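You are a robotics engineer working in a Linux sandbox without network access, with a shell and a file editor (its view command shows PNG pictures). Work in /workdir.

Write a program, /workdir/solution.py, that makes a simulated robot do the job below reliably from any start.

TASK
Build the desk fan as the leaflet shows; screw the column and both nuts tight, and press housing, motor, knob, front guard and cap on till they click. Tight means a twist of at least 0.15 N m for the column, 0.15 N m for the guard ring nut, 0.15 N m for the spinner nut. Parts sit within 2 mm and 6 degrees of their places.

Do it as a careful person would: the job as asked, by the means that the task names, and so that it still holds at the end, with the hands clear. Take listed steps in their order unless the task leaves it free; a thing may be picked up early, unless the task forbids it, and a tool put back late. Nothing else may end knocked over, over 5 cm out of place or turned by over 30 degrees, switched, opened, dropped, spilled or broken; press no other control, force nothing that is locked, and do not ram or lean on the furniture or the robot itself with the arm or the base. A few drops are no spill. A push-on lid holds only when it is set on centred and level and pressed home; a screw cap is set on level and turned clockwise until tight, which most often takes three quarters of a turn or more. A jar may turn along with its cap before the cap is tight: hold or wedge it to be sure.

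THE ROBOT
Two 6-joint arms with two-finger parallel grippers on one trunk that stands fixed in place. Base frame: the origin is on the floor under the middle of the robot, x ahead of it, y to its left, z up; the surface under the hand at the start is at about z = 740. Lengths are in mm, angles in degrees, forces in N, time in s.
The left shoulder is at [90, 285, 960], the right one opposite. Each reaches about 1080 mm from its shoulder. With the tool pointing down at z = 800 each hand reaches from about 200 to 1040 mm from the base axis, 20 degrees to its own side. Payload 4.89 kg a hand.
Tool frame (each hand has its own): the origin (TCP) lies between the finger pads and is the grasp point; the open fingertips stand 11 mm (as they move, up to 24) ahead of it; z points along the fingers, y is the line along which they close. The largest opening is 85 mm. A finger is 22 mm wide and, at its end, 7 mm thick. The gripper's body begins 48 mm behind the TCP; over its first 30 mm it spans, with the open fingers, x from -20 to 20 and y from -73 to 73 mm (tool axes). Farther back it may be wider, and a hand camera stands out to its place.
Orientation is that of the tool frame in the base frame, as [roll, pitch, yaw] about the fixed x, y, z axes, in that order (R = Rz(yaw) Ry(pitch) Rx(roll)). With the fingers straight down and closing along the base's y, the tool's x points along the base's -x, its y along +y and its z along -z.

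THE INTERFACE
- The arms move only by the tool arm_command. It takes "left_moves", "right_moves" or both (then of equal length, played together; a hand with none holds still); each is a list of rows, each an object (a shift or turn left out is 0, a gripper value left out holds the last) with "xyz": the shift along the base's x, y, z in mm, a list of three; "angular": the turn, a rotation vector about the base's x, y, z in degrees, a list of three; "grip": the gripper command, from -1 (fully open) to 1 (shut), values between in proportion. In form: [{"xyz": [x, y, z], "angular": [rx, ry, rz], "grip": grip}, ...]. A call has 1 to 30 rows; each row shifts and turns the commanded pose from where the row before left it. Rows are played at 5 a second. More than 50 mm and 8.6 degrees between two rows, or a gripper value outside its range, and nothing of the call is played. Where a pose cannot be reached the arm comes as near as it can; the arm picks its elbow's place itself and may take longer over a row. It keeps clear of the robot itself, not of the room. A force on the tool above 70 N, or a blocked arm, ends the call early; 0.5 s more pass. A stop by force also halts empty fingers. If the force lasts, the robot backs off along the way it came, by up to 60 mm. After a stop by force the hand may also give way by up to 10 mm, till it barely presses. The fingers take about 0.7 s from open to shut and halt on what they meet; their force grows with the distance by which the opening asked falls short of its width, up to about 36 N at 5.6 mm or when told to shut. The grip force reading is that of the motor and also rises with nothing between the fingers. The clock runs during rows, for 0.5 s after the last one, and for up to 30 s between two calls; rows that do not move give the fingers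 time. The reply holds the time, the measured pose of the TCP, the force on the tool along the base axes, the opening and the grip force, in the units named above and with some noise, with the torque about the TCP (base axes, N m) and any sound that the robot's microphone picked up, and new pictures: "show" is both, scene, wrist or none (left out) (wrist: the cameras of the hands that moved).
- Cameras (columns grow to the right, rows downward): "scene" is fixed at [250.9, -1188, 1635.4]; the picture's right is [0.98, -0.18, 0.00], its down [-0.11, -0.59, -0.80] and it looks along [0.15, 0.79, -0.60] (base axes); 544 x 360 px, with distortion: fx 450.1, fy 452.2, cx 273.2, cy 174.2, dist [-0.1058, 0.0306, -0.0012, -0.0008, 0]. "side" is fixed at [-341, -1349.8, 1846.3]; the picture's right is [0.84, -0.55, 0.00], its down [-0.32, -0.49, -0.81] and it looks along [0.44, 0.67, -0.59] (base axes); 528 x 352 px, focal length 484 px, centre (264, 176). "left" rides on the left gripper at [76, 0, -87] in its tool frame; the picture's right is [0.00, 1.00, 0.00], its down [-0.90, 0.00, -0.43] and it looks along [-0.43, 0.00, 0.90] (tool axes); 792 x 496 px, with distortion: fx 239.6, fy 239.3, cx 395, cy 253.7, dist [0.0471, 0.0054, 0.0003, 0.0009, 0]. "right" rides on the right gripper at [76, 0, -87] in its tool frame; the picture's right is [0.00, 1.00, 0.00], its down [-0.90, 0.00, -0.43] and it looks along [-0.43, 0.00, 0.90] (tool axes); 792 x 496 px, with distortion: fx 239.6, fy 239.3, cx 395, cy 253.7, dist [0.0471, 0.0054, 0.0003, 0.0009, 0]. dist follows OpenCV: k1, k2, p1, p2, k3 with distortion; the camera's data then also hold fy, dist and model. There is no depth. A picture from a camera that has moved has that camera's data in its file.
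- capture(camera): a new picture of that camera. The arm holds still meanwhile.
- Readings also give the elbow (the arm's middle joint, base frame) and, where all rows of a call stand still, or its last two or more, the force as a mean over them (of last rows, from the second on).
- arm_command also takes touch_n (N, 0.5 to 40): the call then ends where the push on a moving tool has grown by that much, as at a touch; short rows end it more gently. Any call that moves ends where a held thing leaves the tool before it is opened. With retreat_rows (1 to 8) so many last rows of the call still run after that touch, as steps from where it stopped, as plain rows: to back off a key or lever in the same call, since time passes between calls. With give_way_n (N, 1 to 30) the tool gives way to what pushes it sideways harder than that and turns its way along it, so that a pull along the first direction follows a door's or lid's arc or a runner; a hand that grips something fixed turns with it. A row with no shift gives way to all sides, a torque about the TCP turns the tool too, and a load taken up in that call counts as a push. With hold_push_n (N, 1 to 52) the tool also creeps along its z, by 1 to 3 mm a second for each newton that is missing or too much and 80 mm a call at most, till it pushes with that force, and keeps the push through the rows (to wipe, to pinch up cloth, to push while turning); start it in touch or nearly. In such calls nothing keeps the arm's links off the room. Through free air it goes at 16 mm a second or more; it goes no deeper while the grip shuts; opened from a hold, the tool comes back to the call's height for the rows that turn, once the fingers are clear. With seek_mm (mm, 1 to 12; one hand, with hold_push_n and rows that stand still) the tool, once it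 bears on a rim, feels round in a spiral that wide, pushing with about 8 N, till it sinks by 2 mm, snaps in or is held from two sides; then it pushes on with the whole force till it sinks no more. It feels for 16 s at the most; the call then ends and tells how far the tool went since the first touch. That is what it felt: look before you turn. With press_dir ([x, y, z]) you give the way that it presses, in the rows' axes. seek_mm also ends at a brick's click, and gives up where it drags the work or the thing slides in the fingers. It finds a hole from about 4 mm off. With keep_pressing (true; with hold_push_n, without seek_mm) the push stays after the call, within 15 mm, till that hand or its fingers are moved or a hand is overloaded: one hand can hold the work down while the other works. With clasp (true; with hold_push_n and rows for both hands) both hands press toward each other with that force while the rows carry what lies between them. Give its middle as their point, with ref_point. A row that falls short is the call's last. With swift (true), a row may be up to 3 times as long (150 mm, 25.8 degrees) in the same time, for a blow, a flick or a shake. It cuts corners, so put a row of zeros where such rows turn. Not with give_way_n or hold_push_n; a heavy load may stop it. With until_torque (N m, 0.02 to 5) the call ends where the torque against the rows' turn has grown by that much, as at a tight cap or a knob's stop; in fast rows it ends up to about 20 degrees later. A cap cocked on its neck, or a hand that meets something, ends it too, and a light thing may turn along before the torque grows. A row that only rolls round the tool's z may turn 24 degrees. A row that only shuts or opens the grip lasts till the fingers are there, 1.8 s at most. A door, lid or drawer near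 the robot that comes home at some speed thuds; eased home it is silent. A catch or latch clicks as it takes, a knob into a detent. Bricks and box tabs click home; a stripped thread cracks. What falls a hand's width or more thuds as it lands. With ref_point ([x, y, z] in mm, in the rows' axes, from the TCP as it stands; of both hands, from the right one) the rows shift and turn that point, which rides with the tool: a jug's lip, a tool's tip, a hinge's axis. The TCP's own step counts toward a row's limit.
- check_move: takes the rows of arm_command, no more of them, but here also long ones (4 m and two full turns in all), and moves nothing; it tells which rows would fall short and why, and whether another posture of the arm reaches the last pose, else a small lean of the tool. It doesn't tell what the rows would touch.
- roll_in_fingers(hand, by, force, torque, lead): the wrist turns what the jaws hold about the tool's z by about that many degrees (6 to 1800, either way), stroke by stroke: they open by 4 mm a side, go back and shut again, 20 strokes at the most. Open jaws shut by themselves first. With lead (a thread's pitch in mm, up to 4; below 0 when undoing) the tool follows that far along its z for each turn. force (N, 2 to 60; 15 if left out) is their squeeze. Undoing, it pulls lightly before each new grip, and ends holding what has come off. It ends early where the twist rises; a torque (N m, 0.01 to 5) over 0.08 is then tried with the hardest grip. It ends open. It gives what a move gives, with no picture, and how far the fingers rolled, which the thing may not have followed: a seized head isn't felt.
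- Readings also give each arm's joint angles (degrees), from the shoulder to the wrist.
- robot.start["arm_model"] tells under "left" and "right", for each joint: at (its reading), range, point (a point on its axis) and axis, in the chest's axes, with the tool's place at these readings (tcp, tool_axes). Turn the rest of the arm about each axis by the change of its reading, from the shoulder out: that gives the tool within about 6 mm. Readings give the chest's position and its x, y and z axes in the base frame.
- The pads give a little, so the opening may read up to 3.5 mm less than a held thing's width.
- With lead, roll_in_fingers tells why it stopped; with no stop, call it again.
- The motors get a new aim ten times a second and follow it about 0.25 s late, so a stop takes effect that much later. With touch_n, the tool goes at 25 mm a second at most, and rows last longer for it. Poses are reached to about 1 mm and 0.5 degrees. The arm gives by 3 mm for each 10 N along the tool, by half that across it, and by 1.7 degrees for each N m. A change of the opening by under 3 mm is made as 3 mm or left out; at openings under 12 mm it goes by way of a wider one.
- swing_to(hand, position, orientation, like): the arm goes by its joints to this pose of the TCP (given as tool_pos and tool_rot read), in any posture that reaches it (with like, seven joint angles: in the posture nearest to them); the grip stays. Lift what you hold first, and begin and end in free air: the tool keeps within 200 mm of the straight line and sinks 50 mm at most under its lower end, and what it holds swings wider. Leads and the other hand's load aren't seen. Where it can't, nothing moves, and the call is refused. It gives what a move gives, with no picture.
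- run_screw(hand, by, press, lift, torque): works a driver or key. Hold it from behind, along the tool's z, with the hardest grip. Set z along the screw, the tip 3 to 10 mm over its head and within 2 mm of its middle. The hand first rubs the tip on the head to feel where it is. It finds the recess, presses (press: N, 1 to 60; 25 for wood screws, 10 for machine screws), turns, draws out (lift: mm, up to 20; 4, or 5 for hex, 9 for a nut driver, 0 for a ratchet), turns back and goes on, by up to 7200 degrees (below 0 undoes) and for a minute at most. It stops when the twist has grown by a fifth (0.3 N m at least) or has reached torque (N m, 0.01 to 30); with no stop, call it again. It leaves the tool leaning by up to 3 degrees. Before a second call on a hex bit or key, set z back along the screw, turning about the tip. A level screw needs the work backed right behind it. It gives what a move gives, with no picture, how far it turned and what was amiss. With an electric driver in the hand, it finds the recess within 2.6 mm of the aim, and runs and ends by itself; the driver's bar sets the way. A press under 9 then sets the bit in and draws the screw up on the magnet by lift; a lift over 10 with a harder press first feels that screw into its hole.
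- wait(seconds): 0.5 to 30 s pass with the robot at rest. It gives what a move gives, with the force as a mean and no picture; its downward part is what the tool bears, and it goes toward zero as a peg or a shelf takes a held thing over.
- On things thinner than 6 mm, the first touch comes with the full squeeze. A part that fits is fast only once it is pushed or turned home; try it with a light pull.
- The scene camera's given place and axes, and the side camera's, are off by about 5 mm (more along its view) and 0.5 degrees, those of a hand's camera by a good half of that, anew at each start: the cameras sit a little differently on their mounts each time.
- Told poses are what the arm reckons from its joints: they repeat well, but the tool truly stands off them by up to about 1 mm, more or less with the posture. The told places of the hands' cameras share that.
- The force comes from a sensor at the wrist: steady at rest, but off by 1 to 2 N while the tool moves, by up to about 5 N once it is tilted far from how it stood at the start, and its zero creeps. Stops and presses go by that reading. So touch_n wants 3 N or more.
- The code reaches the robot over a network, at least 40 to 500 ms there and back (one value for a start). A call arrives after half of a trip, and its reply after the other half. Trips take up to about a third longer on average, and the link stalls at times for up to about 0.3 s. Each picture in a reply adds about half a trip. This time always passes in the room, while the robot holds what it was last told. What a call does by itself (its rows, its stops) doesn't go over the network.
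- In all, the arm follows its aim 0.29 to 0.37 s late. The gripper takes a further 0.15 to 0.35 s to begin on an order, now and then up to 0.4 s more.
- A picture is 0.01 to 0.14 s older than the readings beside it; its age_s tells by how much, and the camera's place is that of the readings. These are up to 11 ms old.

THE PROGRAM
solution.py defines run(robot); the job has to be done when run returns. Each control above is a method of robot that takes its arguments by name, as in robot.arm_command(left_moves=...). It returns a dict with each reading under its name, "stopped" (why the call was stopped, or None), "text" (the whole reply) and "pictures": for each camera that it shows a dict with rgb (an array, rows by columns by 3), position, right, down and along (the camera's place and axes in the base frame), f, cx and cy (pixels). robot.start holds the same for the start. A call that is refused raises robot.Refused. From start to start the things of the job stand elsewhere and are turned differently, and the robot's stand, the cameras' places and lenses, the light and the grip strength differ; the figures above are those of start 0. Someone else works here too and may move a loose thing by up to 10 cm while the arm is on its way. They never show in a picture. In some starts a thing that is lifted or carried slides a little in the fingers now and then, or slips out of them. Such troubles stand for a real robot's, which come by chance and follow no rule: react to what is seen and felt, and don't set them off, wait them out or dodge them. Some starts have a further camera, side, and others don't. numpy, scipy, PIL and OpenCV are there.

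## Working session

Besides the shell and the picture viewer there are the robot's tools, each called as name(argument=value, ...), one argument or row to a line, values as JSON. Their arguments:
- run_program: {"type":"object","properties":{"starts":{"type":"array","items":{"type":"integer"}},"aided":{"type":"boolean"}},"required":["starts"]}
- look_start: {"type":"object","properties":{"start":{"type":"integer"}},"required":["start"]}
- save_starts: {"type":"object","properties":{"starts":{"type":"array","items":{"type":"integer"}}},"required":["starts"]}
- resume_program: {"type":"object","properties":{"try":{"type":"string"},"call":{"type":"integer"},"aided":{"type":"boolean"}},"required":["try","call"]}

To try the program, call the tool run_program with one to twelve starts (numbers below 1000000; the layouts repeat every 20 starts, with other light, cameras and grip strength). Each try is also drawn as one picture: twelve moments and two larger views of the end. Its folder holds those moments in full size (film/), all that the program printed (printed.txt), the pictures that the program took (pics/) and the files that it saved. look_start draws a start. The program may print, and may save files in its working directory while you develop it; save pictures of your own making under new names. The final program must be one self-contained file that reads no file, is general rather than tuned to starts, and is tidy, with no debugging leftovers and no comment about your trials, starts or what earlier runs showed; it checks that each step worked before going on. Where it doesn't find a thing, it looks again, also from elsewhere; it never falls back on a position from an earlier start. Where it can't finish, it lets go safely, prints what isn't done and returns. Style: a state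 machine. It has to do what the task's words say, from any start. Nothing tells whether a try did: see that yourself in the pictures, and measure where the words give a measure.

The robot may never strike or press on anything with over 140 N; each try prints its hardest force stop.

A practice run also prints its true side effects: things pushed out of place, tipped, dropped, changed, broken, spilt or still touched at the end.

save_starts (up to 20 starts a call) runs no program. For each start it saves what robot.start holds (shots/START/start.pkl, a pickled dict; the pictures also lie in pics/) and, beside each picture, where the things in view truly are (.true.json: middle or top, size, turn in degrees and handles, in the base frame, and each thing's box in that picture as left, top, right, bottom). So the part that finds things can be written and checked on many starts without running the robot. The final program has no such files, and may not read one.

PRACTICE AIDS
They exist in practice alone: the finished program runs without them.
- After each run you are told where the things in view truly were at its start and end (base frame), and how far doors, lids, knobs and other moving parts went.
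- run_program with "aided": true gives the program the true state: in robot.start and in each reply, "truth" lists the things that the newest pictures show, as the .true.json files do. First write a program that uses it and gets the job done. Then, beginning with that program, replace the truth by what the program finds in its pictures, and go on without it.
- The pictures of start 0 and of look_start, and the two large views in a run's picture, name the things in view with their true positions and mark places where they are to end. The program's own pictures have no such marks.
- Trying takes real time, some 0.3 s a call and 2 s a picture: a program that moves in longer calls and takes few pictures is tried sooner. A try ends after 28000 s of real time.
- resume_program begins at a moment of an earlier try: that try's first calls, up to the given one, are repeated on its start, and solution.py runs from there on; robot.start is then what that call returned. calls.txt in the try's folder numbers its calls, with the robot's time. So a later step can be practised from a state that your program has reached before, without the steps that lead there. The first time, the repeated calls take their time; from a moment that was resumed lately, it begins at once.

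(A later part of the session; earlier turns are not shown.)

```bash
cd /workdir && cat src/f_job.py
```

```text
# ---------------------------------------------------------------- the job

class Job:
    """The state machine. Each state is a method that returns the next one.

    After set_up, each step of the leaflet goes
        choose, prepare, inspect, pick, carry, insert, (press | screw, tighten), release, verify, advance.
    A part that lies over, out of reach or in the way first goes through move_aside or drag, and study.
    Before the cover hides it, the switch is looked at once more; where it leans, turn_back has it set again.
    A setback in any state leads to recover, then to study or search; too many in one step lead to finish.
    """

    SETBACKS_A_STEP = 9
    SURVEY = [(440, 340), (580, 340), (720, 340), (720, 110), (580, 110), (440, 110)]
    SURVEY_HEIGHT = 1040.0
    TWIST = 3.0                     # how far the cover may be turned against the base

    def __init__(self, robot):
        self.robot = robot
        self.arms = [Arm(robot, side) for side in SIDES]
        self.bench = Bench(self.arms)
        self.calibrated = False
        self.fan_seen_by = None     # the arm that has measured the fan's place
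        self.fan_is_lost = self.stock_is_stale = False
        self.chosen = None          # the part that is to be taken next
        self.gripped = None         # the view of the part when the fingers had closed on it
        self.turns_back = 0
        self.begin_step([])

    def begin_step(self, done):
        self.done, self.todo = done, [step for step in STEPS if step not in done]
        self.bench.fan = self.bench.fan and Thing(fan_after(done), self.bench.fan.pose)
        self.setbacks = self.moves_aside = 0
        self.bench.shunned = []
        self.fixed = False          # whether the part has clicked or is tight
        self.phantoms = []          # things taken for the part that were not there to grasp
        self.look_for([])

    def look_for(self, leads, other=None):
        """Begins a hunt at these places for the step's part, or for one of another kind."""
        self.leads, self.other, self.searched, self.likeliest, self.plan = leads, other, False, None, None
        return self.study

    @property
    def step(self):
        return self.todo[0]

    @property
    def seat(self):
        return self.bench.fan.pose @ self.step.seat(self.step.home)

    @property
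    def sought(self):
        return self.other or self.step.kind

    def run(self):
        state = self.set_up
        while state:
            try:
                state = state()
            except (Setback, self.robot.Refused) as setback:
                print(f"{state.__name__}: {setback}")
                self.setbacks += 1
                self.stock_is_stale |= self.setbacks % 2 == 0
                state = self.recover if self.setbacks <= self.SETBACKS_A_STEP else self.finish

    # -- helpers

    def arms_for(self, place):
        return sorted(self.arms, key=lambda arm: abs(arm.points[0][1] - place[1]))

    def travel(self, arm, goals, into=()):
        """Goes to the first goal that has a free way; feelingly where that leads down in between things."""
        route = next(filter(None, (self.bench.route(arm, goal, into) for goal in islice(goals, 0, 24, 2))), None)
        if route:
            goal, feelingly = route[-1], bool(into) and length(route[-3].at - route[-1].at) > 8
            arm.follow(route[:-2] if feelingly else route)
            if feelingly and arm.feel(route[-2:], 5, 5):
                raise Setback("something is in the way")
        if not route or length(goal.at - arm.pose.at) > 25:
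            self.back_out(arm)
            raise Setback(f"the {arm.side} hand has no free way")
        arm.trail[-2:] = route[1:]
        if length(goal.at - arm.pose.at) > 3 or length(rotation_vector(goal.axes @ arm.pose.axes.T)) > 2:
            arm.settle(goal, 1.0)

    def back_out(self, arm):
        """Takes the hand a good way back as it has come, so far as that is still free."""
        way, trail, bench = [arm.pose], arm.trail[::-1], self.bench
        for pose in trail:
            between = [pose.shifted(share * (way[-1].at - pose.at)) for share in (0, 0.25, 0.5, 0.75)]
            postures = arm.postures([*way, pose], spare=-1)
            if (length(way[-1].at - arm.pose.at) > 250 or length(way[-1].at - pose.at) > 250 or not postures
                    or bench.hand_clearance(between, arm.gap, arm.load) < -4
                    or not bench.links_are_clear(arm, postures, -4)):
                break
            way.append(pose)
        arm.trail = trail[len(way) - 1:][::-1] + [way[-1]] * 2
        arm.follow(way, 30)

    def park(self, arm):
        if length(arm.park.at - arm.pose.at) > 10:
            self.travel(arm, [arm.park])
        arm.trail = []

    def make_room_for(self, arm):
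        for other in self.arms:
            if other is not arm:
                self.park(other)

    def make_ready_to_look(self, arm):
        self.make_room_for(arm)
        arm.open(FULL_GAP)
        if arm.trail and not self.bench.route(arm, arm.park):
            self.back_out(arm)

    def survey(self):
        """Pictures of the whole table from above, by both hands."""
        views = []
        for arm in self.arms:
            self.make_ready_to_look(arm)
            for x, y in self.SURVEY:
                place = fingers_down((x, arm.outward * y, self.SURVEY_HEIGHT), 0)
                if self.bench.hand_clearance([place], FULL_GAP) > 10 and self.bench.route(arm, place):
                    self.travel(arm, [place])
                    views.append(arm.look())
        return views

    def take_stock(self, views):
        """Finds the fan and the loose parts."""
        bench, kinds = self.bench, [step.kind for step in self.todo]
        chart = bench.room.chart(views)
        if self.calibrated:
            fan, = find_parts(chart, bench.room, [bench.fan.kind], near=bench.fan.middle)
            if fan and self.fan_is_lost:
                bench.fan = fan
            loose = find_parts(chart, bench.room, kinds, [bench.fan])
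        else:
            bench.fan, *loose = find_parts(chart, bench.room, [fan_after([])] + kinds)
        bench.loose, self.fan_seen_by = list(filter(None, loose)), None
        self.fan_is_lost = self.stock_is_stale = False
        if bench.fan is None:
            raise Setback("the fan's base is not to be seen")

    def calibrate(self, arm):
        """Corrects the camera's mount from views of the base at several turns of the wrist."""
        self.make_room_for(arm)
        fan = self.bench.fan
        bearing = np.degrees(np.arctan2(*(fan.middle - arm.points[0])[1::-1]))
        views = [self.look_down(arm, fan, bearing + yaw, distance)
                 for yaw, distance in zip(range(-150, 151, 60), (150, 230) * 3)]
        trials = []
        for depth in (0, -6, 6, -12, 12):
            arm.eye.mount = np.array([0.0, 0, depth, 0, 0, 0])
            trials.append((arm.eye.mount, [(view, found) for view in views if (found := locate(view, fan, 20))]))
        arm.eye.mount, finds = max(trials, key=lambda trial: sum(found.score for _, found in trial[1]))
        views, starts = [view for view, _ in finds], [found.pose for _, found in finds]
        if (len(finds) < 4
                or fit_outline(views, fan.kind.outline, starts[0], (6, 4, 2, 1.5), arm.eye, starts).support < 0.5):
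            arm.eye.mount = np.zeros(6)
            raise Setback("the fan's base is not where it was")

    def sweep(self, views, kind):
        """Searches the views of the whole table for a part in any pose; gives the finds, the best first."""
        bench, found = self.bench, []
        for x, y in product(np.arange(90, 600, 200), np.arange(100, Room.WIDTH, 205)):
            spot = np.array([bench.room.front + x, bench.room.left - y, TABLE + 15])
            nearest = sorted(views, key=lambda view: length(view.camera().at - spot))[:4]
            found.append(self.find_part(nearest, kind, spot))
        found = [thing for thing in found if thing and bench.room.distance(thing.centre) > 0]
        return sorted(found, key=lambda thing: -thing.score)

    def find_faint_parts(self, views):
        """Searches the views more closely for the parts that the stock shows only faintly."""
        for faint in [thing for thing in self.bench.loose if thing.score < 0.15]:
            self.bench.loose.remove(faint)
            found = [faint] + [thing for thing in self.sweep(views, faint.kind) if thing.score > 0.55]
            best = max(found, key=lambda thing: thing.score + 0.2 * thing.overlaps(faint))
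            self.bench.loose.append(replace(best, studied=False))

    def look_down(self, arm, thing, yaw, distance=145.0):
        heights = thing.kind.outline.points[:, 2]
        spot = thing.middle + max(heights.mean(), np.percentile(heights, 80)) * UP
        self.travel(arm, self.bench.outlooks(arm, spot, yaw, distance))
        return arm.look()

    def look_round(self, spot):
        """Views of a spot from all round."""
        views, distance, (first, second) = [], 195 + 0.6 * self.sought.reach, self.arms_for(spot)
        at_work = first.pose.at[2] > 1150 > second.pose.at[2] and abs(spot[1]) < 150
        for arm in (second, first) if at_work else (first, second):
            self.make_ready_to_look(arm)
            bearing = np.degrees(np.arctan2(*(spot - arm.points[0])[1::-1]))
            for yaw in np.linspace(-140, 140, 5)[::1 if wrap(yaw_of(arm.pose) - bearing) < 0 else -1]:
                for pose in islice(self.bench.outlooks(arm, spot, bearing + yaw, distance, 27, 40), 0, 12, 3):
                    if self.bench.route(arm, pose):
                        self.travel(arm, [pose])
                        views.append(arm.look())
                        break
            if len(views) > 2:
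                break
        return views

    def find_part(self, views, kind, spot):
        """A part of this kind as the views show it near the spot, or None."""
        bench, step = self.bench, self.step
        finder = Finder(views, kind, spot, bench.room, bench.things(bench.suspects) + self.phantoms)
        found = [finder.find()]
        if (kind is step.kind and length((self.seat.at - spot)[:2]) < Finder.RANGE
                and (kind is not SWITCH or self.switch_stands(views))):
            seats = [self.seat.raised(rise) for rise in np.linspace(0, step.entry - step.home, 8)]
            found += [thing for thing in finder.try_seats(seats) if self.rise_in_seat(thing) is not None]
        return max(filter(None, found), key=lambda thing: thing.score, default=None)

    def examine(self, arm, thing, yaw):
        """The upright thing as the hand's camera sees it from straight above, and that view."""
        misses = 0
        for _ in range(4):
            view = self.look_down(arm, thing, yaw + 100 * misses)
            found = locate(view, thing)
            if found and length(found.middle - thing.middle) < 6:
                return found, view
            thing, misses = found or thing, misses + (found is None)
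            if misses == 2:
                break
        raise Setback(f"the {thing.kind.name} is not where it was")

    def examine_fan(self, arm, yaw):
        """The same for the fan; looks from higher up where it has been moved."""
        bench = self.bench
        try:
            return self.examine(arm, bench.fan, yaw)
        except Setback:
            self.fan_is_lost = True
            found = locate(self.look_down(arm, bench.fan, yaw, 250), bench.fan, 115)
            if found is None:
                raise
        bench.fan = found
        seen, self.fan_is_lost = self.examine(arm, found, yaw), False
        return seen

    def switch_stands(self, views):
        seat = next(self.bench.fan.pose @ step.seat(step.home) for step in POCKETS if step.kind is SWITCH)
        return Finder(views, SWITCH, seat.at, None, [self.bench.fan_for(SWITCH)]).shows_upright(seat)

    def twist_in_seat(self, thing):
        return wrap(thing.yaw - Thing(thing.kind, self.seat).yaw, thing.kind.period) if thing.kind.period else 0.0

    def rise_in_seat(self, thing):
        """How far above its home the step's part sits in its seat; None if it is elsewhere or askew."""
        step, offset = self.step, thing.centre - self.seat.place(thing.kind.centre)
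        slack = 2 if self.fixed and step.fixing != "lay" else 1
        inside = thing.kind is step.kind and length(offset[:2]) < 3 * slack and offset[2] < step.entry - step.home
        return offset[2] if inside and thing.tilt < 9 * slack and abs(self.twist_in_seat(thing)) < 12 else None

    def first_plan(self, thing, arms):
        return next(self.bench.plans(thing, self.step, arms), None)

    def height_of_load(self):
        return (self.plan.arm.pose @ self.plan.load.held).at[2] - TABLE

    def is_in_seat(self, early):
        """Whether a part that touches so much too early is in its seat, and has only slid in the fingers."""
        if early < 3 or self.step in POCKETS:
            return early < 0.65 * POCKET_DEPTH
        view = self.plan.arm.look()
        if self.step.kind is COVER and abs(twist_between(self.gripped, view)) > self.TWIST:
            raise Setback("the cover has turned in the fingers")
        return slide_between(self.gripped, view) > max(early - 4, 2.5)

    def is_fast(self, arm):
        """Whether the held part stays in the fan under a light pull."""
        arm.unload()
        pull = -arm.send([{"xyz": [0, 0, 2.2]}, {}, {}, {}])[arm.side + "_force"][2]
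        arm.send([{"xyz": [0, 0, -2.2 + max(pull, 0) / 3.2]}])
        return pull > 3

    def wind_back(self):
        """Lets go of the nut, turns the wrist back as far as is free, and grips again."""
        arm, load, grip = self.plan.arm, self.plan.load, self.step.kind.grip
        nut = arm.pose @ load.held
        arm.unload()
        arm.open(load.width + 10)
        arm.send([{"angular": [0, 0, 20]}] * (self.bench.free_turn(arm, 1) // 20) + [{}])
        arm.settle(fingers_down(nut.at + (grip.tips[2] + tip_ahead(grip.width)) * UP, yaw_of(arm.pose)), 0.6)
        arm.shut_on(load)
        load.held = upright(0, 0, arm.pose.at[2] - nut.at[2]) @ Pose(np.zeros(3), load.held.axes)

    def turn_on(self, pace, push, torque):
        """One clockwise stroke; gives whether the twist grew to torque."""
        arm = self.plan.arm
        rows = [{"angular": [0, 0, -pace]}] * min(self.bench.free_turn(arm, -1) // pace, 30)
        return bool(rows and arm.send(rows, hold_push_n=push, until_torque=torque)["stopped"])

    def set_down(self, arm, aside):
        """Puts the held part on the table, to be studied there."""
        put = aside.pose @ arm.load.held.inverse()
        self.travel(arm, [put.raised(12)])
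        arm.feel([put.raised(-6)], 2.5, 4)
        if arm.pose.at[2] > put.at[2] + 11:
            self.bench.room.strangers.append(Thing(STRANGER, upright(*aside.middle)))
            raise Setback("the place on the table is not free")
< truncated lines 303-325 >
...       self.find_faint_parts(views)
        self.calibrated = True
        return self.choose

    def search(self):
        """Looks the whole table over again."""
        bench, kind, views = self.bench, self.sought, self.survey()
        self.take_stock(views)
        supposed = [thing for thing in bench.loose if thing.kind is kind]
        if len(supposed) == sum(step.kind is kind for step in self.todo):
            bench.loose.remove(supposed[0])
        self.find_faint_parts(views)
        found = list(filter(None, [self.likeliest, *self.sweep(views, kind)[:4]]))
        self.searched, self.likeliest = True, None
        for spot in [thing.centre for thing in found] + [self.seat.at + 15 * UP]:
            if all(length(spot - lead) > 40 for lead in self.leads):
                self.leads.append(spot)
        return self.study

    def study(self):
        """Looks from all round at a place where the part may be, to learn how it lies."""
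        kind = self.sought
        if self.leads and not (self.fan_is_lost or self.stock_is_stale):
            spot = self.leads.pop(0)
            thing = self.find_part(self.look_round(spot), kind, spot)
            if thing and length(thing.centre - spot) > 60:
                thing = self.find_part(self.look_round(thing.centre), kind, thing.centre)
            self.likeliest = max(filter(None, (thing, self.likeliest)), key=lambda thing: thing.score, default=None)
            if thing is None or thing.score < Finder.SURE:
                return self.study
        elif not self.searched:
            return self.search
        if self.likeliest is None:
            raise Setback(f"the {kind.name} is not to be found")
        self.bench.loose.insert(0, self.likeliest)
        self.bench.suspects = []
        return self.choose

    def choose(self):
        """Picks the next part of the leaflet, or first one that is too near to the fan."""
        if not self.todo:
            return self.finish
        bench = self.bench
        thing = next((thing for thing in bench.loose if thing.kind is self.step.kind), None)
        if thing is None:
            return self.look_for([])
        if thing.stands:
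            thing = bench.in_the_way(thing, self.step) or bench.soon_overhung(self.step) or thing
        self.chosen = thing
        if thing.stands or thing.studied:
            return self.prepare
        bench.loose.remove(thing)
        return self.look_for([thing.centre], thing.kind)

    def prepare(self):
        """Works out which arm takes the chosen part, and how."""
        bench, step, thing = self.bench, self.step, self.chosen
        rise, twist, arms = self.rise_in_seat(thing), self.twist_in_seat(thing), self.arms_for(thing.middle)
        is_home = rise is not None and rise < 2 and (step.kind is not COVER or abs(twist) < self.TWIST)
        if is_home and (self.fixed or step.fixing == "lay"):
            bench.loose.remove(thing)
            return self.advance
        if self.moves_aside > 7:
            self.moves_aside = 4
            raise Setback(f"the {thing.kind.name} does not come to stand within reach")
        self.plan = None
        if rise is not None:
            thing.pose = self.seat.raised(rise).spun(twist)
            self.plan = next(bench.plans_in_seat(thing, self.seat, arms), None)
        self.plan = self.plan or self.first_plan(thing, arms)
        return self.drag if self.plan is None else self.inspect if thing.stands else self.pick

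    def drag(self):
        """Draws a part that cannot be taken as it lies away from what is in the way."""
        thing, top = self.chosen, self.chosen.hull()[:, 2].max()
        arm, tool, shift = next(self.bench.drags(thing, self.arms_for(thing.middle)), (None,) * 3)
        if arm is None or thing.hull()[:, 2].min() > TABLE + 40 or (thing.studied and thing.score < Finder.LIKELY):
            raise Setback(f"the {thing.kind.name} cannot be taken as it lies")
        self.moves_aside += 1
        self.make_room_for(arm)
        arm.open(0)
        self.travel(arm, [tool.raised(12)], [self.bench.fan] if thing.overlaps(self.bench.fan) else [])
        arm.feel([tool.raised(TABLE + 2 - top)], 3, 3.5)
        arm.follow([arm.pose.shifted(shift)], 3, hold_push_n=4, press_dir=[0, 0, -1])
        arm.follow([tool.shifted(shift).raised(20)], 10)
        self.bench.loose.remove(thing)
        return self.look_for([thing.centre + shift / 2], thing.kind)

    def inspect(self):
        """Measures the fan and the part with the hand that is to join them."""
        arm, thing = self.plan.arm, self.plan.thing
        self.make_room_for(arm)
        arm.open(self.plan.gap)
        if (self.fan_seen_by is not arm or thing.kind is COVER) and not self.plan.aside:
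            (self.bench.fan, view), self.fan_seen_by = self.examine_fan(arm, yaw_of(self.plan.put)), arm
            if thing.kind is COVER and self.turns_back < 3 and not self.switch_stands([view]):
                return self.turn_back
        thing.pose = self.examine(arm, thing, yaw_of(self.plan.pick))[0].pose
        plan = self.first_plan(thing, [arm])
        if plan is None:
            self.moves_aside += 1
            return self.choose
        self.plan = plan
        return self.pick

    def pick(self):
        """Takes the part, and checks its width between the fingers."""
        plan, arm = self.plan, self.plan.arm
        self.make_room_for(arm)
        if abs(arm.gap - plan.gap) > 2:
            arm.open(plan.gap)
        approach = plan.pick.axes[:, 2]
        depth = ((plan.pick.at - plan.thing.hull()) @ approach).max() + tip_ahead(plan.load.width)
        hover = backed_off(plan.pick, min(depth + 14, 70))
        self.travel(arm, [hover], [self.bench.fan] if plan.thing.overlaps(self.bench.fan) else [])
        arm.settle(hover, 0.6)
        if arm.feel([plan.pick], 5, 5):
            arm.follow([backed_off(arm.pose, 2)])
            if length(arm.pose.at - plan.pick.at) > 4.5:
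                raise Setback(f"the fingers met something on the way to the {plan.thing.kind.name}")
        arm.shut_on(plan.load)
        slack = arm.pose.local(plan.thing.pose.at) - plan.load.held.at
        plan.load.held = plan.load.held.shifted(slack * (1, 0, 1))
        self.bench.loose.remove(plan.thing)
        self.fixed = False
        if plan.aside:
            return self.move_aside
        self.gripped = arm.look()
        return self.insert if plan.in_seat else self.carry

    def move_aside(self):
        """Stands the part where it can be taken from straight above, or turns it nearer to that."""
        self.moves_aside += 1
        return self.set_down(self.plan.arm, self.plan.aside)

    def carry(self):
        """Brings the part over its seat, and checks the hold and the fan's place there."""
        plan, arm, step, fan_checked = self.plan, self.plan.arm, self.step, False
        for _ in range(4):
            plan.put = self.bench.seat_for(arm, plan.load, step, plan.put)
            if plan.put is None:
                raise Setback(f"the seat of the {step.kind.name} is out of reach")
            self.travel(arm, [plan.put.raised(step.entry - step.home + 5)], [self.bench.fan])
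            view, fan = arm.look(), self.bench.fan
            twist = twist_between(self.gripped, view) if step.kind is COVER else 0
            if abs(twist) > 0.8 * self.TWIST:
                plan.load.held = plan.load.held @ upright(0, 0, 0, twist)
                continue
            fit = fit_outline([view], fan.kind.outline, fan.pose)
            if fan_checked or fit.in_sight < 0.1 or (fit.support > 0.5 and length(fit.pose.at - fan.pose.at) < 2.5):
                break
            found, fan_checked = self.examine_fan(arm, yaw_of(plan.put))[0], True
            if length(found.middle - fan.middle) > 1.2:
                self.bench.fan = found
        else:
            raise Setback(f"the {step.kind.name} keeps turning in the fingers")
        return self.insert

    def insert(self):
        """Lowers the part into its seat, feeling for the way in where it catches."""
        plan, arm, step = self.plan, self.plan.arm, self.step
        arm.clicked, yielding = False, step.kind is REAR_GUARD
        start = plan.put.raised(self.height_of_load() - step.home)
        if plan.in_seat:
            arm.follow([start])
        arm.settle(start)
        for seek in (0, 4, 0, 5, None):
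            if not arm.feel([arm.pose.raised(step.start - self.height_of_load() - (2 if yielding else 7))], 3, 4):
                if not yielding:
                    raise Setback(f"the {step.kind.name} meets nothing in its seat")
            early = self.height_of_load() - step.start
            if self.is_in_seat(early):
                plan.load.held = plan.load.held.raised(max(early, 0))
                if step.fixing == "screw" and early > 2:
                    self.wind_back()
                return {"lay": self.release, "click": self.press, "screw": self.screw}[step.fixing]
            if seek is not None and yielding:
                ring = [arm.pose.shifted((2 + seek / 4) * turn_z(angle)[0]) for angle in range(0, 361, 30)]
                arm.follow(ring + [arm.pose])
            elif seek is not None:
                arm.send([{}] * 4, hold_push_n=8, **({"seek_mm": seek} if seek else {}))
                arm.unload()
        raise Setback(f"the {step.kind.name} does not go into its seat")

    def press(self):
        """Presses harder and harder till the part clicks, or else holds under a pull."""
        arm = self.plan.arm
        for force in (18, 28, 38):
            if not arm.clicked:
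                arm.send([{}] * 6, hold_push_n=force)
        if not arm.clicked and not self.is_fast(arm):
            raise Setback(f"the {self.step.kind.name} does not click")
        return self.release

    def screw(self):
        """Runs the thread down till it bears."""
        for _ in range(16):
            if self.bench.free_turn(self.plan.arm, -1) < 120:
                self.wind_back()
            if self.turn_on(10, 8, 0.13) and self.height_of_load() < self.step.home + 2:
                return self.tighten
        raise Setback(f"the {self.step.kind.name} does not run down its thread")

    def tighten(self):
        """Turns on with a fresh grip till the twist, in N m, is safely above what counts as tight."""
        for torque in (0.24, 0.24, 0.2, 0.2):
            self.wind_back()
            if self.turn_on(4, 14, torque):
                return self.release
        raise Setback(f"the {self.step.kind.name} does not get tight")

    def release(self):
        """Lets go of the fitted part and rises from it."""
        arm = self.plan.arm
        self.fixed = True
        arm.unload()
        arm.open(arm.load.width + (6 if self.step.kind is WEIGHT else 10))
        arm.follow([arm.pose.raised(30)], 12)
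        return self.verify

    def verify(self):
        """Looks whether the fan shows the part in its seat."""
        arm, bench, seated = self.plan.arm, self.bench, Thing(self.step.kind, self.seat)
        fan = Thing(fan_after([*self.done, self.step]), bench.fan.pose)
        bench.loose.append(seated)
        try:
            fan, view = self.examine(arm, fan, yaw_of(arm.pose))
        finally:
            bench.loose.remove(seated)
        if (colour_share(view, seated, seated.kind.filled) < 0.3
                or fit_outline([view], fan.kind.outline, fan.pose, (1.5,)).support < 0.68):
            raise Setback(f"the {seated.kind.name} does not show in its seat")
        if seated.kind is COVER and abs(wrap(fan.yaw - bench.fan.yaw)) > self.TWIST:
            raise Setback("the cover sits turned against the base")
        bench.fan.pose, self.fan_seen_by = fan.pose, arm
        return self.advance

    def advance(self):
        """Counts the part as one with the fan, and turns to the next step."""
        self.begin_step([*self.done, self.step])
        return self.choose

    def turn_back(self):
        """Takes up the switch's step again."""
        print("the speed switch does not stand upright in its pocket")
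        self.turns_back += 1
        self.begin_step([step for step in self.done if step.kind is not SWITCH])
        self.bench.suspects = [Thing(SWITCH, self.seat.raised(POCKET_DEPTH))]
        return self.look_for([self.seat.at + 15 * UP])

    def recover(self):
        """Frees the hands, and starts to look for the part."""
        reply = self.robot.wait(seconds=1.5)
        for arm in self.arms:
            arm.read(reply)
        if not self.calibrated:
            return self.set_up
        plan, bench, self.fan_seen_by = self.plan, self.bench, None
        if plan is None:
            return self.look_for([])
        arm, part = plan.arm, Thing(plan.load.kind, plan.arm.pose @ plan.load.held)
        if plan.thing in bench.loose:
            part = plan.thing
            bench.loose.remove(part)
            bench.shunned.append(plan.pick)
            if part.studied and part.score < Finder.SURE and self.setbacks % 3 == 0:
                self.phantoms.append(part)
        over_fan = length(part.middle - bench.fan.middle) < 75
        in_fan = over_fan and not plan.aside and self.height_of_load() < self.step.entry
        if arm.load and not (in_fan and self.step.fixing != "lay" and self.is_fast(arm)):
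            if in_fan:
                arm.follow([arm.pose.raised(self.step.entry + 8 - self.height_of_load())], 8)
            aside = bench.spot_for(arm, arm.load, plan.aside.pose.axes[2] if plan.aside else UP, arm.pose)
            if aside is None:
                raise Setback(f"there is no place for the {arm.load.kind.name}")
            return self.set_down(arm, aside)
        arm.unload()
        arm.open(max(plan.load.width + 8, arm.gap))
        if arm.pose.at[2] < self.SURVEY_HEIGHT:
            arm.follow([backed_off(arm.pose, 40)], 10)
        leads = [part.middle + 15 * UP]
        if part.kind is self.step.kind and (self.fixed or length(part.middle - bench.fan.middle) < 130):
            leads.insert(0 if over_fan or self.fixed else 1, self.seat.at + 15 * UP)
            rises = np.linspace(0, self.step.entry - self.step.home + part.kind.reach / 2, 3)
            bench.suspects = [Thing(part.kind, self.seat.raised(rise)) for rise in rises]
        return self.look_for(leads, part.kind)

    def finish(self):
        """Lets go, takes the hands clear and tells what is not done."""
        for arm in self.arms:
            try:
                if arm.load:
                    arm.feel([arm.pose.raised(TABLE - arm.pose.at[2])], 4, 4)
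                    arm.open(arm.gap + 12)
                self.park(arm)
            except (Setback, self.robot.Refused) as setback:
                print(f"the {arm.side} hand stays where it is: {setback}")
        missing = [step.kind.name for step in self.todo]
        print("not fitted: " + ", ".join(missing) if missing else "the fan is built")


def run(robot):
    Job(robot).run()
```

```bash
cd /workdir && sed -n 296,330p src/f_job.py && cat src/b_parts.py
```

```text
        """Puts the held part on the table, to be studied there."""
        put = aside.pose @ arm.load.held.inverse()
        self.travel(arm, [put.raised(12)])
        arm.feel([put.raised(-6)], 2.5, 4)
        if arm.pose.at[2] > put.at[2] + 11:
            self.bench.room.strangers.append(Thing(STRANGER, upright(*aside.middle)))
            raise Setback("the place on the table is not free")
        arm.unload()
        arm.open(arm.load.width + 14)
        arm.follow([backed_off(arm.pose, 50)], 20)
        return self.look_for([aside.centre], aside.kind)

    # -- states

    def set_up(self):
        """Learns the room, each camera's mount, and where the parts are."""
        self.bench = Bench(self.arms)
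        for arm in self.arms:
            arm.follow([arm.pose.raised(max(self.SURVEY_HEIGHT + 20 - arm.pose.at[2], 0))])
        views = self.survey()
        room = self.bench.room = Room.seen_in(views)
        table = np.array(list(product(np.arange(30, 400, 12) + room.front, range(-450, 450, 12), [TABLE])))
        for arm in self.arms:
            arm.eye.learn_grey([view for view in views if view.eye is arm.eye], table)
        room.note_strangers(views)
        self.take_stock(views)
        for arm in self.arms[::-1]:
            self.calibrate(arm)
        self.take_stock(views)
        self.find_faint_parts(views)
        self.calibrated = True
        return self.choose

    def search(self):
        """Looks the whole table over again."""
# ---------------------------------------------------------------- the parts

# An outline's points lie on a plain edge, on the ridge of a thin wall, or on the top or the foot
# of an outer wall. A top is used where its wall faces away from the camera, a foot where it faces it.
# A line along a round wall shows only where the wall turns away.
EDGE, RIDGE, TOP, FOOT, WALL = range(5)


@dataclass(frozen=True)
class Outline:
    """Points with tangents (anticlockwise from above) along the lines that a part shows."""
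    points: np.ndarray
    tangents: np.ndarray
    roles: np.ndarray

    def __add__(self, other):
        return Outline(np.vstack([self.points, other.points]),
                       np.vstack([self.tangents, other.tangents]),
                       np.concatenate([self.roles, other.roles]))

    def placed(self, pose):
        return Outline(pose.place(self.points), self.tangents @ pose.axes.T, self.roles)

    def only(self, chosen):
        return Outline(self.points[chosen], self.tangents[chosen], self.roles[chosen])


def circle(radius, z, role=EDGE, y=0.0, count=None):
    angles = np.linspace(0, 2 * np.pi, count or int(np.clip(2.6 * radius, 12, 90)), endpoint=False)
    cos, sin = np.cos(angles), np.sin(angles)
    return Outline(np.c_[radius * cos, y + radius * sin, np.full_like(cos, z)],
                   np.c_[-sin, cos, 0 * cos], np.full(len(cos), role))


def line(start, end, role=EDGE):
    start, end = np.array(start, float), np.array(end, float)
    span = length(end - start)
    steps = np.linspace(2, span - 2, int(np.clip(span / 2.2, 3, 16)))
    tangent = (end - start) / span
    return Outline(start + steps[:, None] * tangent, np.tile(tangent, (len(steps), 1)),
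                   np.full(len(steps), role))


def rectangle(size_x, size_y, z, role=EDGE):
    corners = [(i * size_x / 2, j * size_y / 2, z) for i, j in ((1, 1), (-1, 1), (-1, -1), (1, -1))]
    return joined(line(corners[k - 1], corners[k], role) for k in range(4))


def drum(radius, low, high):
    return circle(radius, high, TOP) + circle(radius, low, FOOT)


def box(size_x, size_y, high):
    return rectangle(size_x, size_y, high, TOP) + rectangle(size_x, size_y, 0, FOOT)


def joined(outlines):
    first, *rest = outlines
    return sum(rest, first)


@dataclass(frozen=True)
class Block:
    """An upright box (half sizes a, b), cylinder (radius) or ring (and inner) between two heights."""
    low: float
    high: float
    radius: float = 0.0
    inner: float = 0.0
    a: float = 0.0
    b: float = 0.0
    x: float = 0.0
    y: float = 0.0
    solid: bool = True      # else it is the room that spokes or blades take up

    def distance(self, points):
        x, y = np.abs(points[..., 0] - self.x) - self.a, np.abs(points[..., 1] - self.y) - self.b
        across = np.hypot(np.maximum(x, 0), np.maximum(y, 0)) + np.minimum(np.maximum(x, y), 0)
        across = np.maximum(across - self.radius, self.inner - across if self.inner else -np.inf)
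        along = np.maximum(points[..., 2] - self.high, self.low - points[..., 2])
        return np.hypot(np.maximum(across, 0), np.maximum(along, 0)) + np.minimum(np.maximum(across, along), 0)

    def points(self):
        """Points round the block, and across it where it is wide."""
        if self.radius:
            flat = np.vstack([circle(radius, 0, count=24 if radius > 35 else 12).points
                              for radius in np.arange(self.radius, self.inner, -22)])
        else:
            flat = np.array(list(product((-self.a, 0, self.a), (-self.b, 0, self.b), (0,))))
        levels = np.linspace(self.low, self.high, 2 + int((self.high - self.low) // 25))
        return np.vstack([flat + (self.x, self.y, z) for z in levels])

    def lines(self):
        """Its edges, and lines along a round wall."""
        if self.radius:
            rims = [circle(radius, z) for radius in {self.radius, self.inner} - {0} for z in (self.low, self.high)]
            feet, role = circle(self.radius, self.low, count=24).points, WALL
        else:
            rims = [rectangle(2 * self.a, 2 * self.b, z) for z in (self.low, self.high)]
            feet, role = np.array(list(product((-self.a, self.a), (-self.b, self.b), (self.low,)))), EDGE
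        return joined(rims + [line(foot, (*foot[:2], self.high), role) for foot in feet if self.high - self.low > 5])

    def grown(self, by):
        return replace(self, low=self.low - by, high=self.high + by, radius=self.radius and self.radius + by,
                       inner=self.inner and self.inner - by, a=self.a and self.a + by, b=self.b and self.b + by)

    def placed(self, pose):
        """The block at an upright pose that is turned by a multiple of 90 degrees."""
        a, b, _ = np.abs(pose.axes @ (self.a, self.b, 0))
        x, y, z = pose.at
        return replace(self, low=self.low + z, high=self.high + z, a=a, b=b, x=x, y=y)


def cage(low, high, radius, inner=0.0):
    return Block(low, high, radius, inner, solid=False)


@dataclass(frozen=True)
class Grip:
    """Fingers from above that close along the part's y, their tips centred on a point of it."""
    width: float
    tips: tuple


@dataclass(frozen=True)
class Stance:
    """One way in which a part rests on the table, and how it looks then (in its own frame)."""
    rest: Pose
    outline: Outline
    filled: np.ndarray      # points that show the part's colour
    empty: np.ndarray       # points that do not
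    period: float           # the turn after which it looks the same; 0 if it is round


@dataclass(eq=False)
class Kind:
    name: str
    colour: str
    blocks: list
    outline: Outline
    filled: Outline
    empty: Outline
    grip: Grip = None       # by which it is fitted
    period: float = 0.0
    holes: tuple = ()       # outlines of their mouths
    reversible: bool = False
    clarity: float = 0.26   # the strength of its edges in a picture

    def __post_init__(self):
        self.hull = np.vstack([block.points() for block in self.blocks])
        self.height = max(block.high for block in self.blocks)
        self.reach = np.linalg.norm(self.hull[:, :2], axis=1).max()
        self.centre = self.height / 2 * UP
        self.girth = np.hypot(self.reach, self.height / 2)
        self.tumbles = self.reach < 31          # whether it can rest on its side
        self.stances = [Stance(upright(0, 0, 0), self.outline, self.filled.points, self.empty.points, self.period)]
        if self.tumbles and not self.period and self.height > self.reach:
            self.stances.append(self.lying_round())

    def distance(self, points, solid=False):
        return np.min([block.distance(points) for block in self.blocks if block.solid or not solid], axis=0)

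    def resting(self, up):
        """Its pose on the level z = 0, with its centre over the origin and this way of its own up."""
        about = np.cross(up, UP)
        axes = turn(angle_between(up, UP) * (unit(about) if length(about) > 1e-6 else np.array([0, 1, 0])))
        return Pose(-axes @ self.centre * (1, 1, 0) - (self.hull @ up).min() * UP, axes)

    def lying_round(self):
        """On its side, with its own -x up."""
        body = self.blocks[0]
        sides = [line((0, s * b.radius, b.low), (0, s * b.radius, b.high))
                 for b in self.blocks for s in (-1, 1) if b.high - b.low > 6]
        ends = [circle(body.radius, z) for z in (body.low, body.high)]
        ends = [end.only(end.points[:, 0] < -0.4 * body.radius) for end in ends]
        filled = [(-0.8 * body.radius, y * body.radius, z) for y in (-0.5, 0, 0.5)
                  for z in np.linspace(3, body.high - 3, 6)]
        filled += [(-0.8 * b.radius, 0, z) for b in self.blocks[1:] if b.radius > 5
                   for z in np.linspace(b.low + 4, b.high - 2, 6)]
        empty = [(0, s * (b.radius + 5), z) for b in self.blocks for s in (-1, 1)
                 for z in np.linspace(b.low + 3, b.high - 1, 4)]
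        empty += [(0, y, z) for y in (-5, 0, 5) for z in (-7, self.height + 6)]
        rest = self.resting(np.array([-1.0, 0, 0]))
        return Stance(rest, joined(sides + ends), np.array(filled), np.array(empty), 360)


WEIGHT = Kind("ballast weight", "grey", [Block(0, 22, a=8, b=28)],
              box(16, 56, 22), rectangle(8, 48, 22), rectangle(30, 70, 22), Grip(56, (-3, 0, 13)), 180,
              reversible=True, clarity=0.28)
SWITCH = Kind("speed switch", "black", [Block(0, 22, a=10, b=10), Block(22, 39, 3)],
              box(20, 20, 21) + circle(2.5, 39, TOP), rectangle(15, 15, 22), rectangle(36, 36, 22),
              Grip(20, (3, 0, 13.5)), 90, clarity=0.165)
BATTERY = Kind("battery pack", "blue", [Block(0, 22, a=10, b=17)],
               box(20, 34, 21), rectangle(14, 28, 22), rectangle(32, 46, 22), Grip(34, (8, 0, 14.5)), 180,
               reversible=True, clarity=0.21)
COVER = Kind("base cover", "beige", [Block(0, 20, 62), Block(20, 30, 18.5)],
             circle(62, 19.5, TOP) + circle(10.25, 30) + circle(4, 20, y=-36, count=30),
             circle(52, 20) + circle(26, 20), circle(68, 20) + circle(6, 30) + circle(2, 20, y=-36, count=50),
             Grip(37, (0, 0, 22)), 360, (circle(10.25, 30), circle(4, 20, y=-36, count=30)), clarity=0.3)
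KNOB = Kind("speed knob", "teal", [Block(0, 15, 11)],
            drum(11, 0, 14.5), circle(7, 15), circle(16, 15), Grip(22, (0, 0, 3)), holes=(circle(3.2, 0),))
COLUMN = Kind("column", "teal", [Block(0, 55, 14), Block(55, 66, 8)],
              drum(14, 0, 55), circle(11, 55) + circle(5, 66), circle(20, 55), Grip(28, (0, 0, 36)),
              holes=(circle(4, 0),))
HOUSING = Kind("motor housing", "beige",
               [Block(0, 17, 15.5), cage(17, 34, 15.5), Block(34, 43, 20), Block(43, 46, 28), Block(46, 60, 18, 14.3)],
               drum(28, 43, 46) + circle(14.3, 60), circle(24, 46), circle(34, 46), Grip(36, (0, 0, 48)),
               holes=(circle(8, 0),), clarity=0.22)
MOTOR = Kind("motor", "brown", [Block(0, 36, 14), Block(36, 76, 2.5)],
             drum(13.4, 0, 36), circle(10, 36), circle(20, 36), Grip(28, (0, 0, 28.5)), clarity=0.16)
REAR_GUARD = Kind("rear guard", "beige",
                  [Block(0, 3, 31, 18.6), Block(29, 40, 71.5, 67.5), Block(29, 34, 74, 71.5),
                   cage(0, 12, 50, 31), cage(4, 27, 74, 50)],
                  circle(74, 34, TOP) + circle(31, 3) + circle(18.6, 3),
                  circle(69.7, 40) + circle(25, 3), circle(81, 34) + circle(11, 3), Grip(5.5, (0, 70.5, 28.8)))
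RING_NUT = Kind("guard ring nut", "teal", [Block(0, 13, 24.5, 18.2)], drum(24.2, 0, 13) + circle(18.2, 13),
                circle(21.3, 13), circle(30, 13) + circle(9, 13) + circle(11, 13), Grip(49, (0, 0, 3)), reversible=True,
                clarity=0.3)
PROPELLER = Kind("propeller", "teal", [cage(0, 14, 58), Block(0, 24, 16)],
                 circle(15.5, 24, TOP) + circle(3, 24), circle(10, 24) + circle(38, 7), circle(66, 7),
                 Grip(32, (0, 0, 16)), holes=(circle(3, 24),), clarity=0.2)
SPINNER = Kind("spinner nut", "beige", [Block(0, 14, 13), Block(14, 18, 10.3)],
               drum(13, 0, 14), circle(8, 18), circle(18, 18), Grip(26, (0, 0, 3)), holes=(circle(3.2, 0),),
               clarity=0.3)
FRONT_GUARD = Kind("front guard", "beige", [Block(0, 11, 75, 70), cage(11, 42, 75), Block(42, 54, 19)],
                   drum(74.75, 0, 11) + circle(19, 54, TOP), circle(72.5, 11) + circle(14, 54) + circle(8, 54),
                   circle(81, 11), Grip(38, (0, 0, 45)), clarity=0.18)
CAP = Kind("hub cap", "teal", [Block(0, 11.2, 22), cage(11.2, 13, 20)],
           drum(21.9, 0, 11.5), circle(17, 13) + circle(8, 13), circle(27, 13), Grip(44, (0, 0, 3)),
           holes=(circle(19.3, 0),))
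STRANGER = Kind("thing of another job", "yellow", [Block(0, 50, 32)], circle(25, 30), circle(15, 30), circle(35, 30))


@dataclass(frozen=True)
class Step:
    """One part's way into the fan. Heights are those of the part's foot above the table."""
    kind: Kind
    fixing: str             # "lay", "click" or "screw"
    entry: float            # above this it can touch nothing
    start: float            # where it rests before it is pressed or turned
    home: float
    radius: float = 0.0     # of a seat beside the fan's axis
    bearing: float = 0.0

    def seat(self, height):
        return upright(0, 0, height, self.bearing) @ upright(self.radius, 0, 0)


STEPS = [
    Step(WEIGHT, "lay", 13, 4, 4, 32, 0),
    Step(WEIGHT, "lay", 13, 4, 4, 32, 180),
    Step(SWITCH, "lay", 13, 4, 4, 36, -90),
    Step(BATTERY, "lay", 13, 4, 4, 33, 90),
    Step(COVER, "lay", 44, 14, 14),
    Step(KNOB, "click", 43, 35.5, 34, 36, -90),
    Step(COLUMN, "screw", 58, 47.3, 44),
    Step(HOUSING, "click", 110, 100.5, 99),
    Step(MOTOR, "click", 159, 133, 132),
    Step(REAR_GUARD, "lay", 170, 144, 144),
    Step(RING_NUT, "screw", 170, 157, 147),
    Step(PROPELLER, "lay", 208, 172, 172),
    Step(SPINNER, "screw", 208, 202, 196),
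    Step(FRONT_GUARD, "click", 186, 179.2, 178),
    Step(CAP, "click", 232, 224.3, 223.4),
]
KINDS = [step.kind for step in STEPS]
POCKETS, POCKET_DEPTH = STEPS[:4], 8.2


def fan_after(done):
    """The fan as one part, when these steps are done."""
    count = len(done)
    blocks = [Block(0, 4, 62), cage(4, 12, 55), Block(4, 19.5, 62, 54.7), Block(4, 43, 10), Block(43, 58, 4)]
    blocks += [block.placed(step.seat(step.home)) for step in done for block in step.kind.blocks]
    post = circle(3.5, 58, TOP)
    if count < 5:
        pockets = [rectangle(2 * s.kind.blocks[0].a + 4.2, 2 * s.kind.blocks[0].b + 4.2, 12.2, RIDGE).placed(s.seat(0))
                   for s in POCKETS if s not in done]
        tops = [s.kind.outline.only(s.kind.outline.roles == TOP).placed(s.seat(s.home)) for s in done]
        outline = joined([circle(62, 14, TOP), circle(54.7, 19.5), post] + pockets + tops)
        return Kind("fan", "beige", blocks, outline, circle(58, 19) + circle(14, 6), circle(68, 14), period=360)
    lid, bore, guard = circle(62, 33.5, TOP, count=60), circle(10.25, 44), circle(74, 178, TOP, count=60)
    motor, shaft = circle(13.4, 168, TOP), circle(2.5, 208, TOP)
    outline = [lid + bore + post + circle(2.5, 43, TOP, -36, 30),
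               lid + bore + post + circle(11, 48.5, TOP, -36),
               lid + circle(14, 99, TOP),
               lid + circle(14.3, 159),
               lid + motor + shaft,
               guard + motor + shaft,
               guard + circle(24.2, 160, TOP) + motor + shaft,
               guard + circle(15.5, 196, TOP) + shaft,
               guard + circle(13, 210, TOP),
               circle(74.75, 189, TOP) + circle(19, 232, TOP),
               circle(74.75, 189, TOP) + circle(21.9, 235, TOP)][count - 5]
    if count < 7:
        empty = circle(68, 34) + circle(2, 38, y=-36, count=60)
        return Kind("fan", "beige", blocks, outline, circle(54, 34), empty, period=360)
    if count < 10:
        return Kind("fan", "beige", blocks, outline, circle(54, 34), circle(68, 34))
    top, seat = done[-1].kind, done[-1].seat(done[-1].home)
    return Kind("fan", top.colour, blocks, outline, top.filled.placed(seat), top.empty.placed(seat))


@dataclass(eq=False)
class Thing:
    """A part at the place where it was last seen."""
    kind: Kind
    pose: Pose
    score: float = 0.0
    studied: bool = False   # whether it was seen from all round

    @property
    def centre(self):
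        return self.pose.place(self.kind.centre)

    @property
    def middle(self):
        """The point of the table under its centre."""
        return self.centre * (1, 1, 0) + TABLE * UP

    @property
    def tilt(self):
        return angle_between(self.pose.axes[:, 2], UP)

    @property
    def yaw(self):
        return np.degrees(np.arctan2(*self.pose.axes[1::-1, 0]))

    @property
    def stands(self):
        """Whether it is upright on the table."""
        return self.tilt < 1 and abs(self.pose.at[2] - TABLE) < 1

    def hull(self):
        return self.pose.place(self.kind.hull)

    def distance(self, points):
        return self.kind.distance(self.pose.local(points))

    def overlaps(self, other):
        """Whether the two would have to lie in one place."""
        if length(self.middle - other.middle) > 160:
            return False
        hulls = [cv2.convexHull(thing.hull()[:, :2].astype(np.float32)) for thing in (self, other)]
        return cv2.intersectConvexConvex(*hulls)[0] > 0.3 * min(map(cv2.contourArea, hulls))
```

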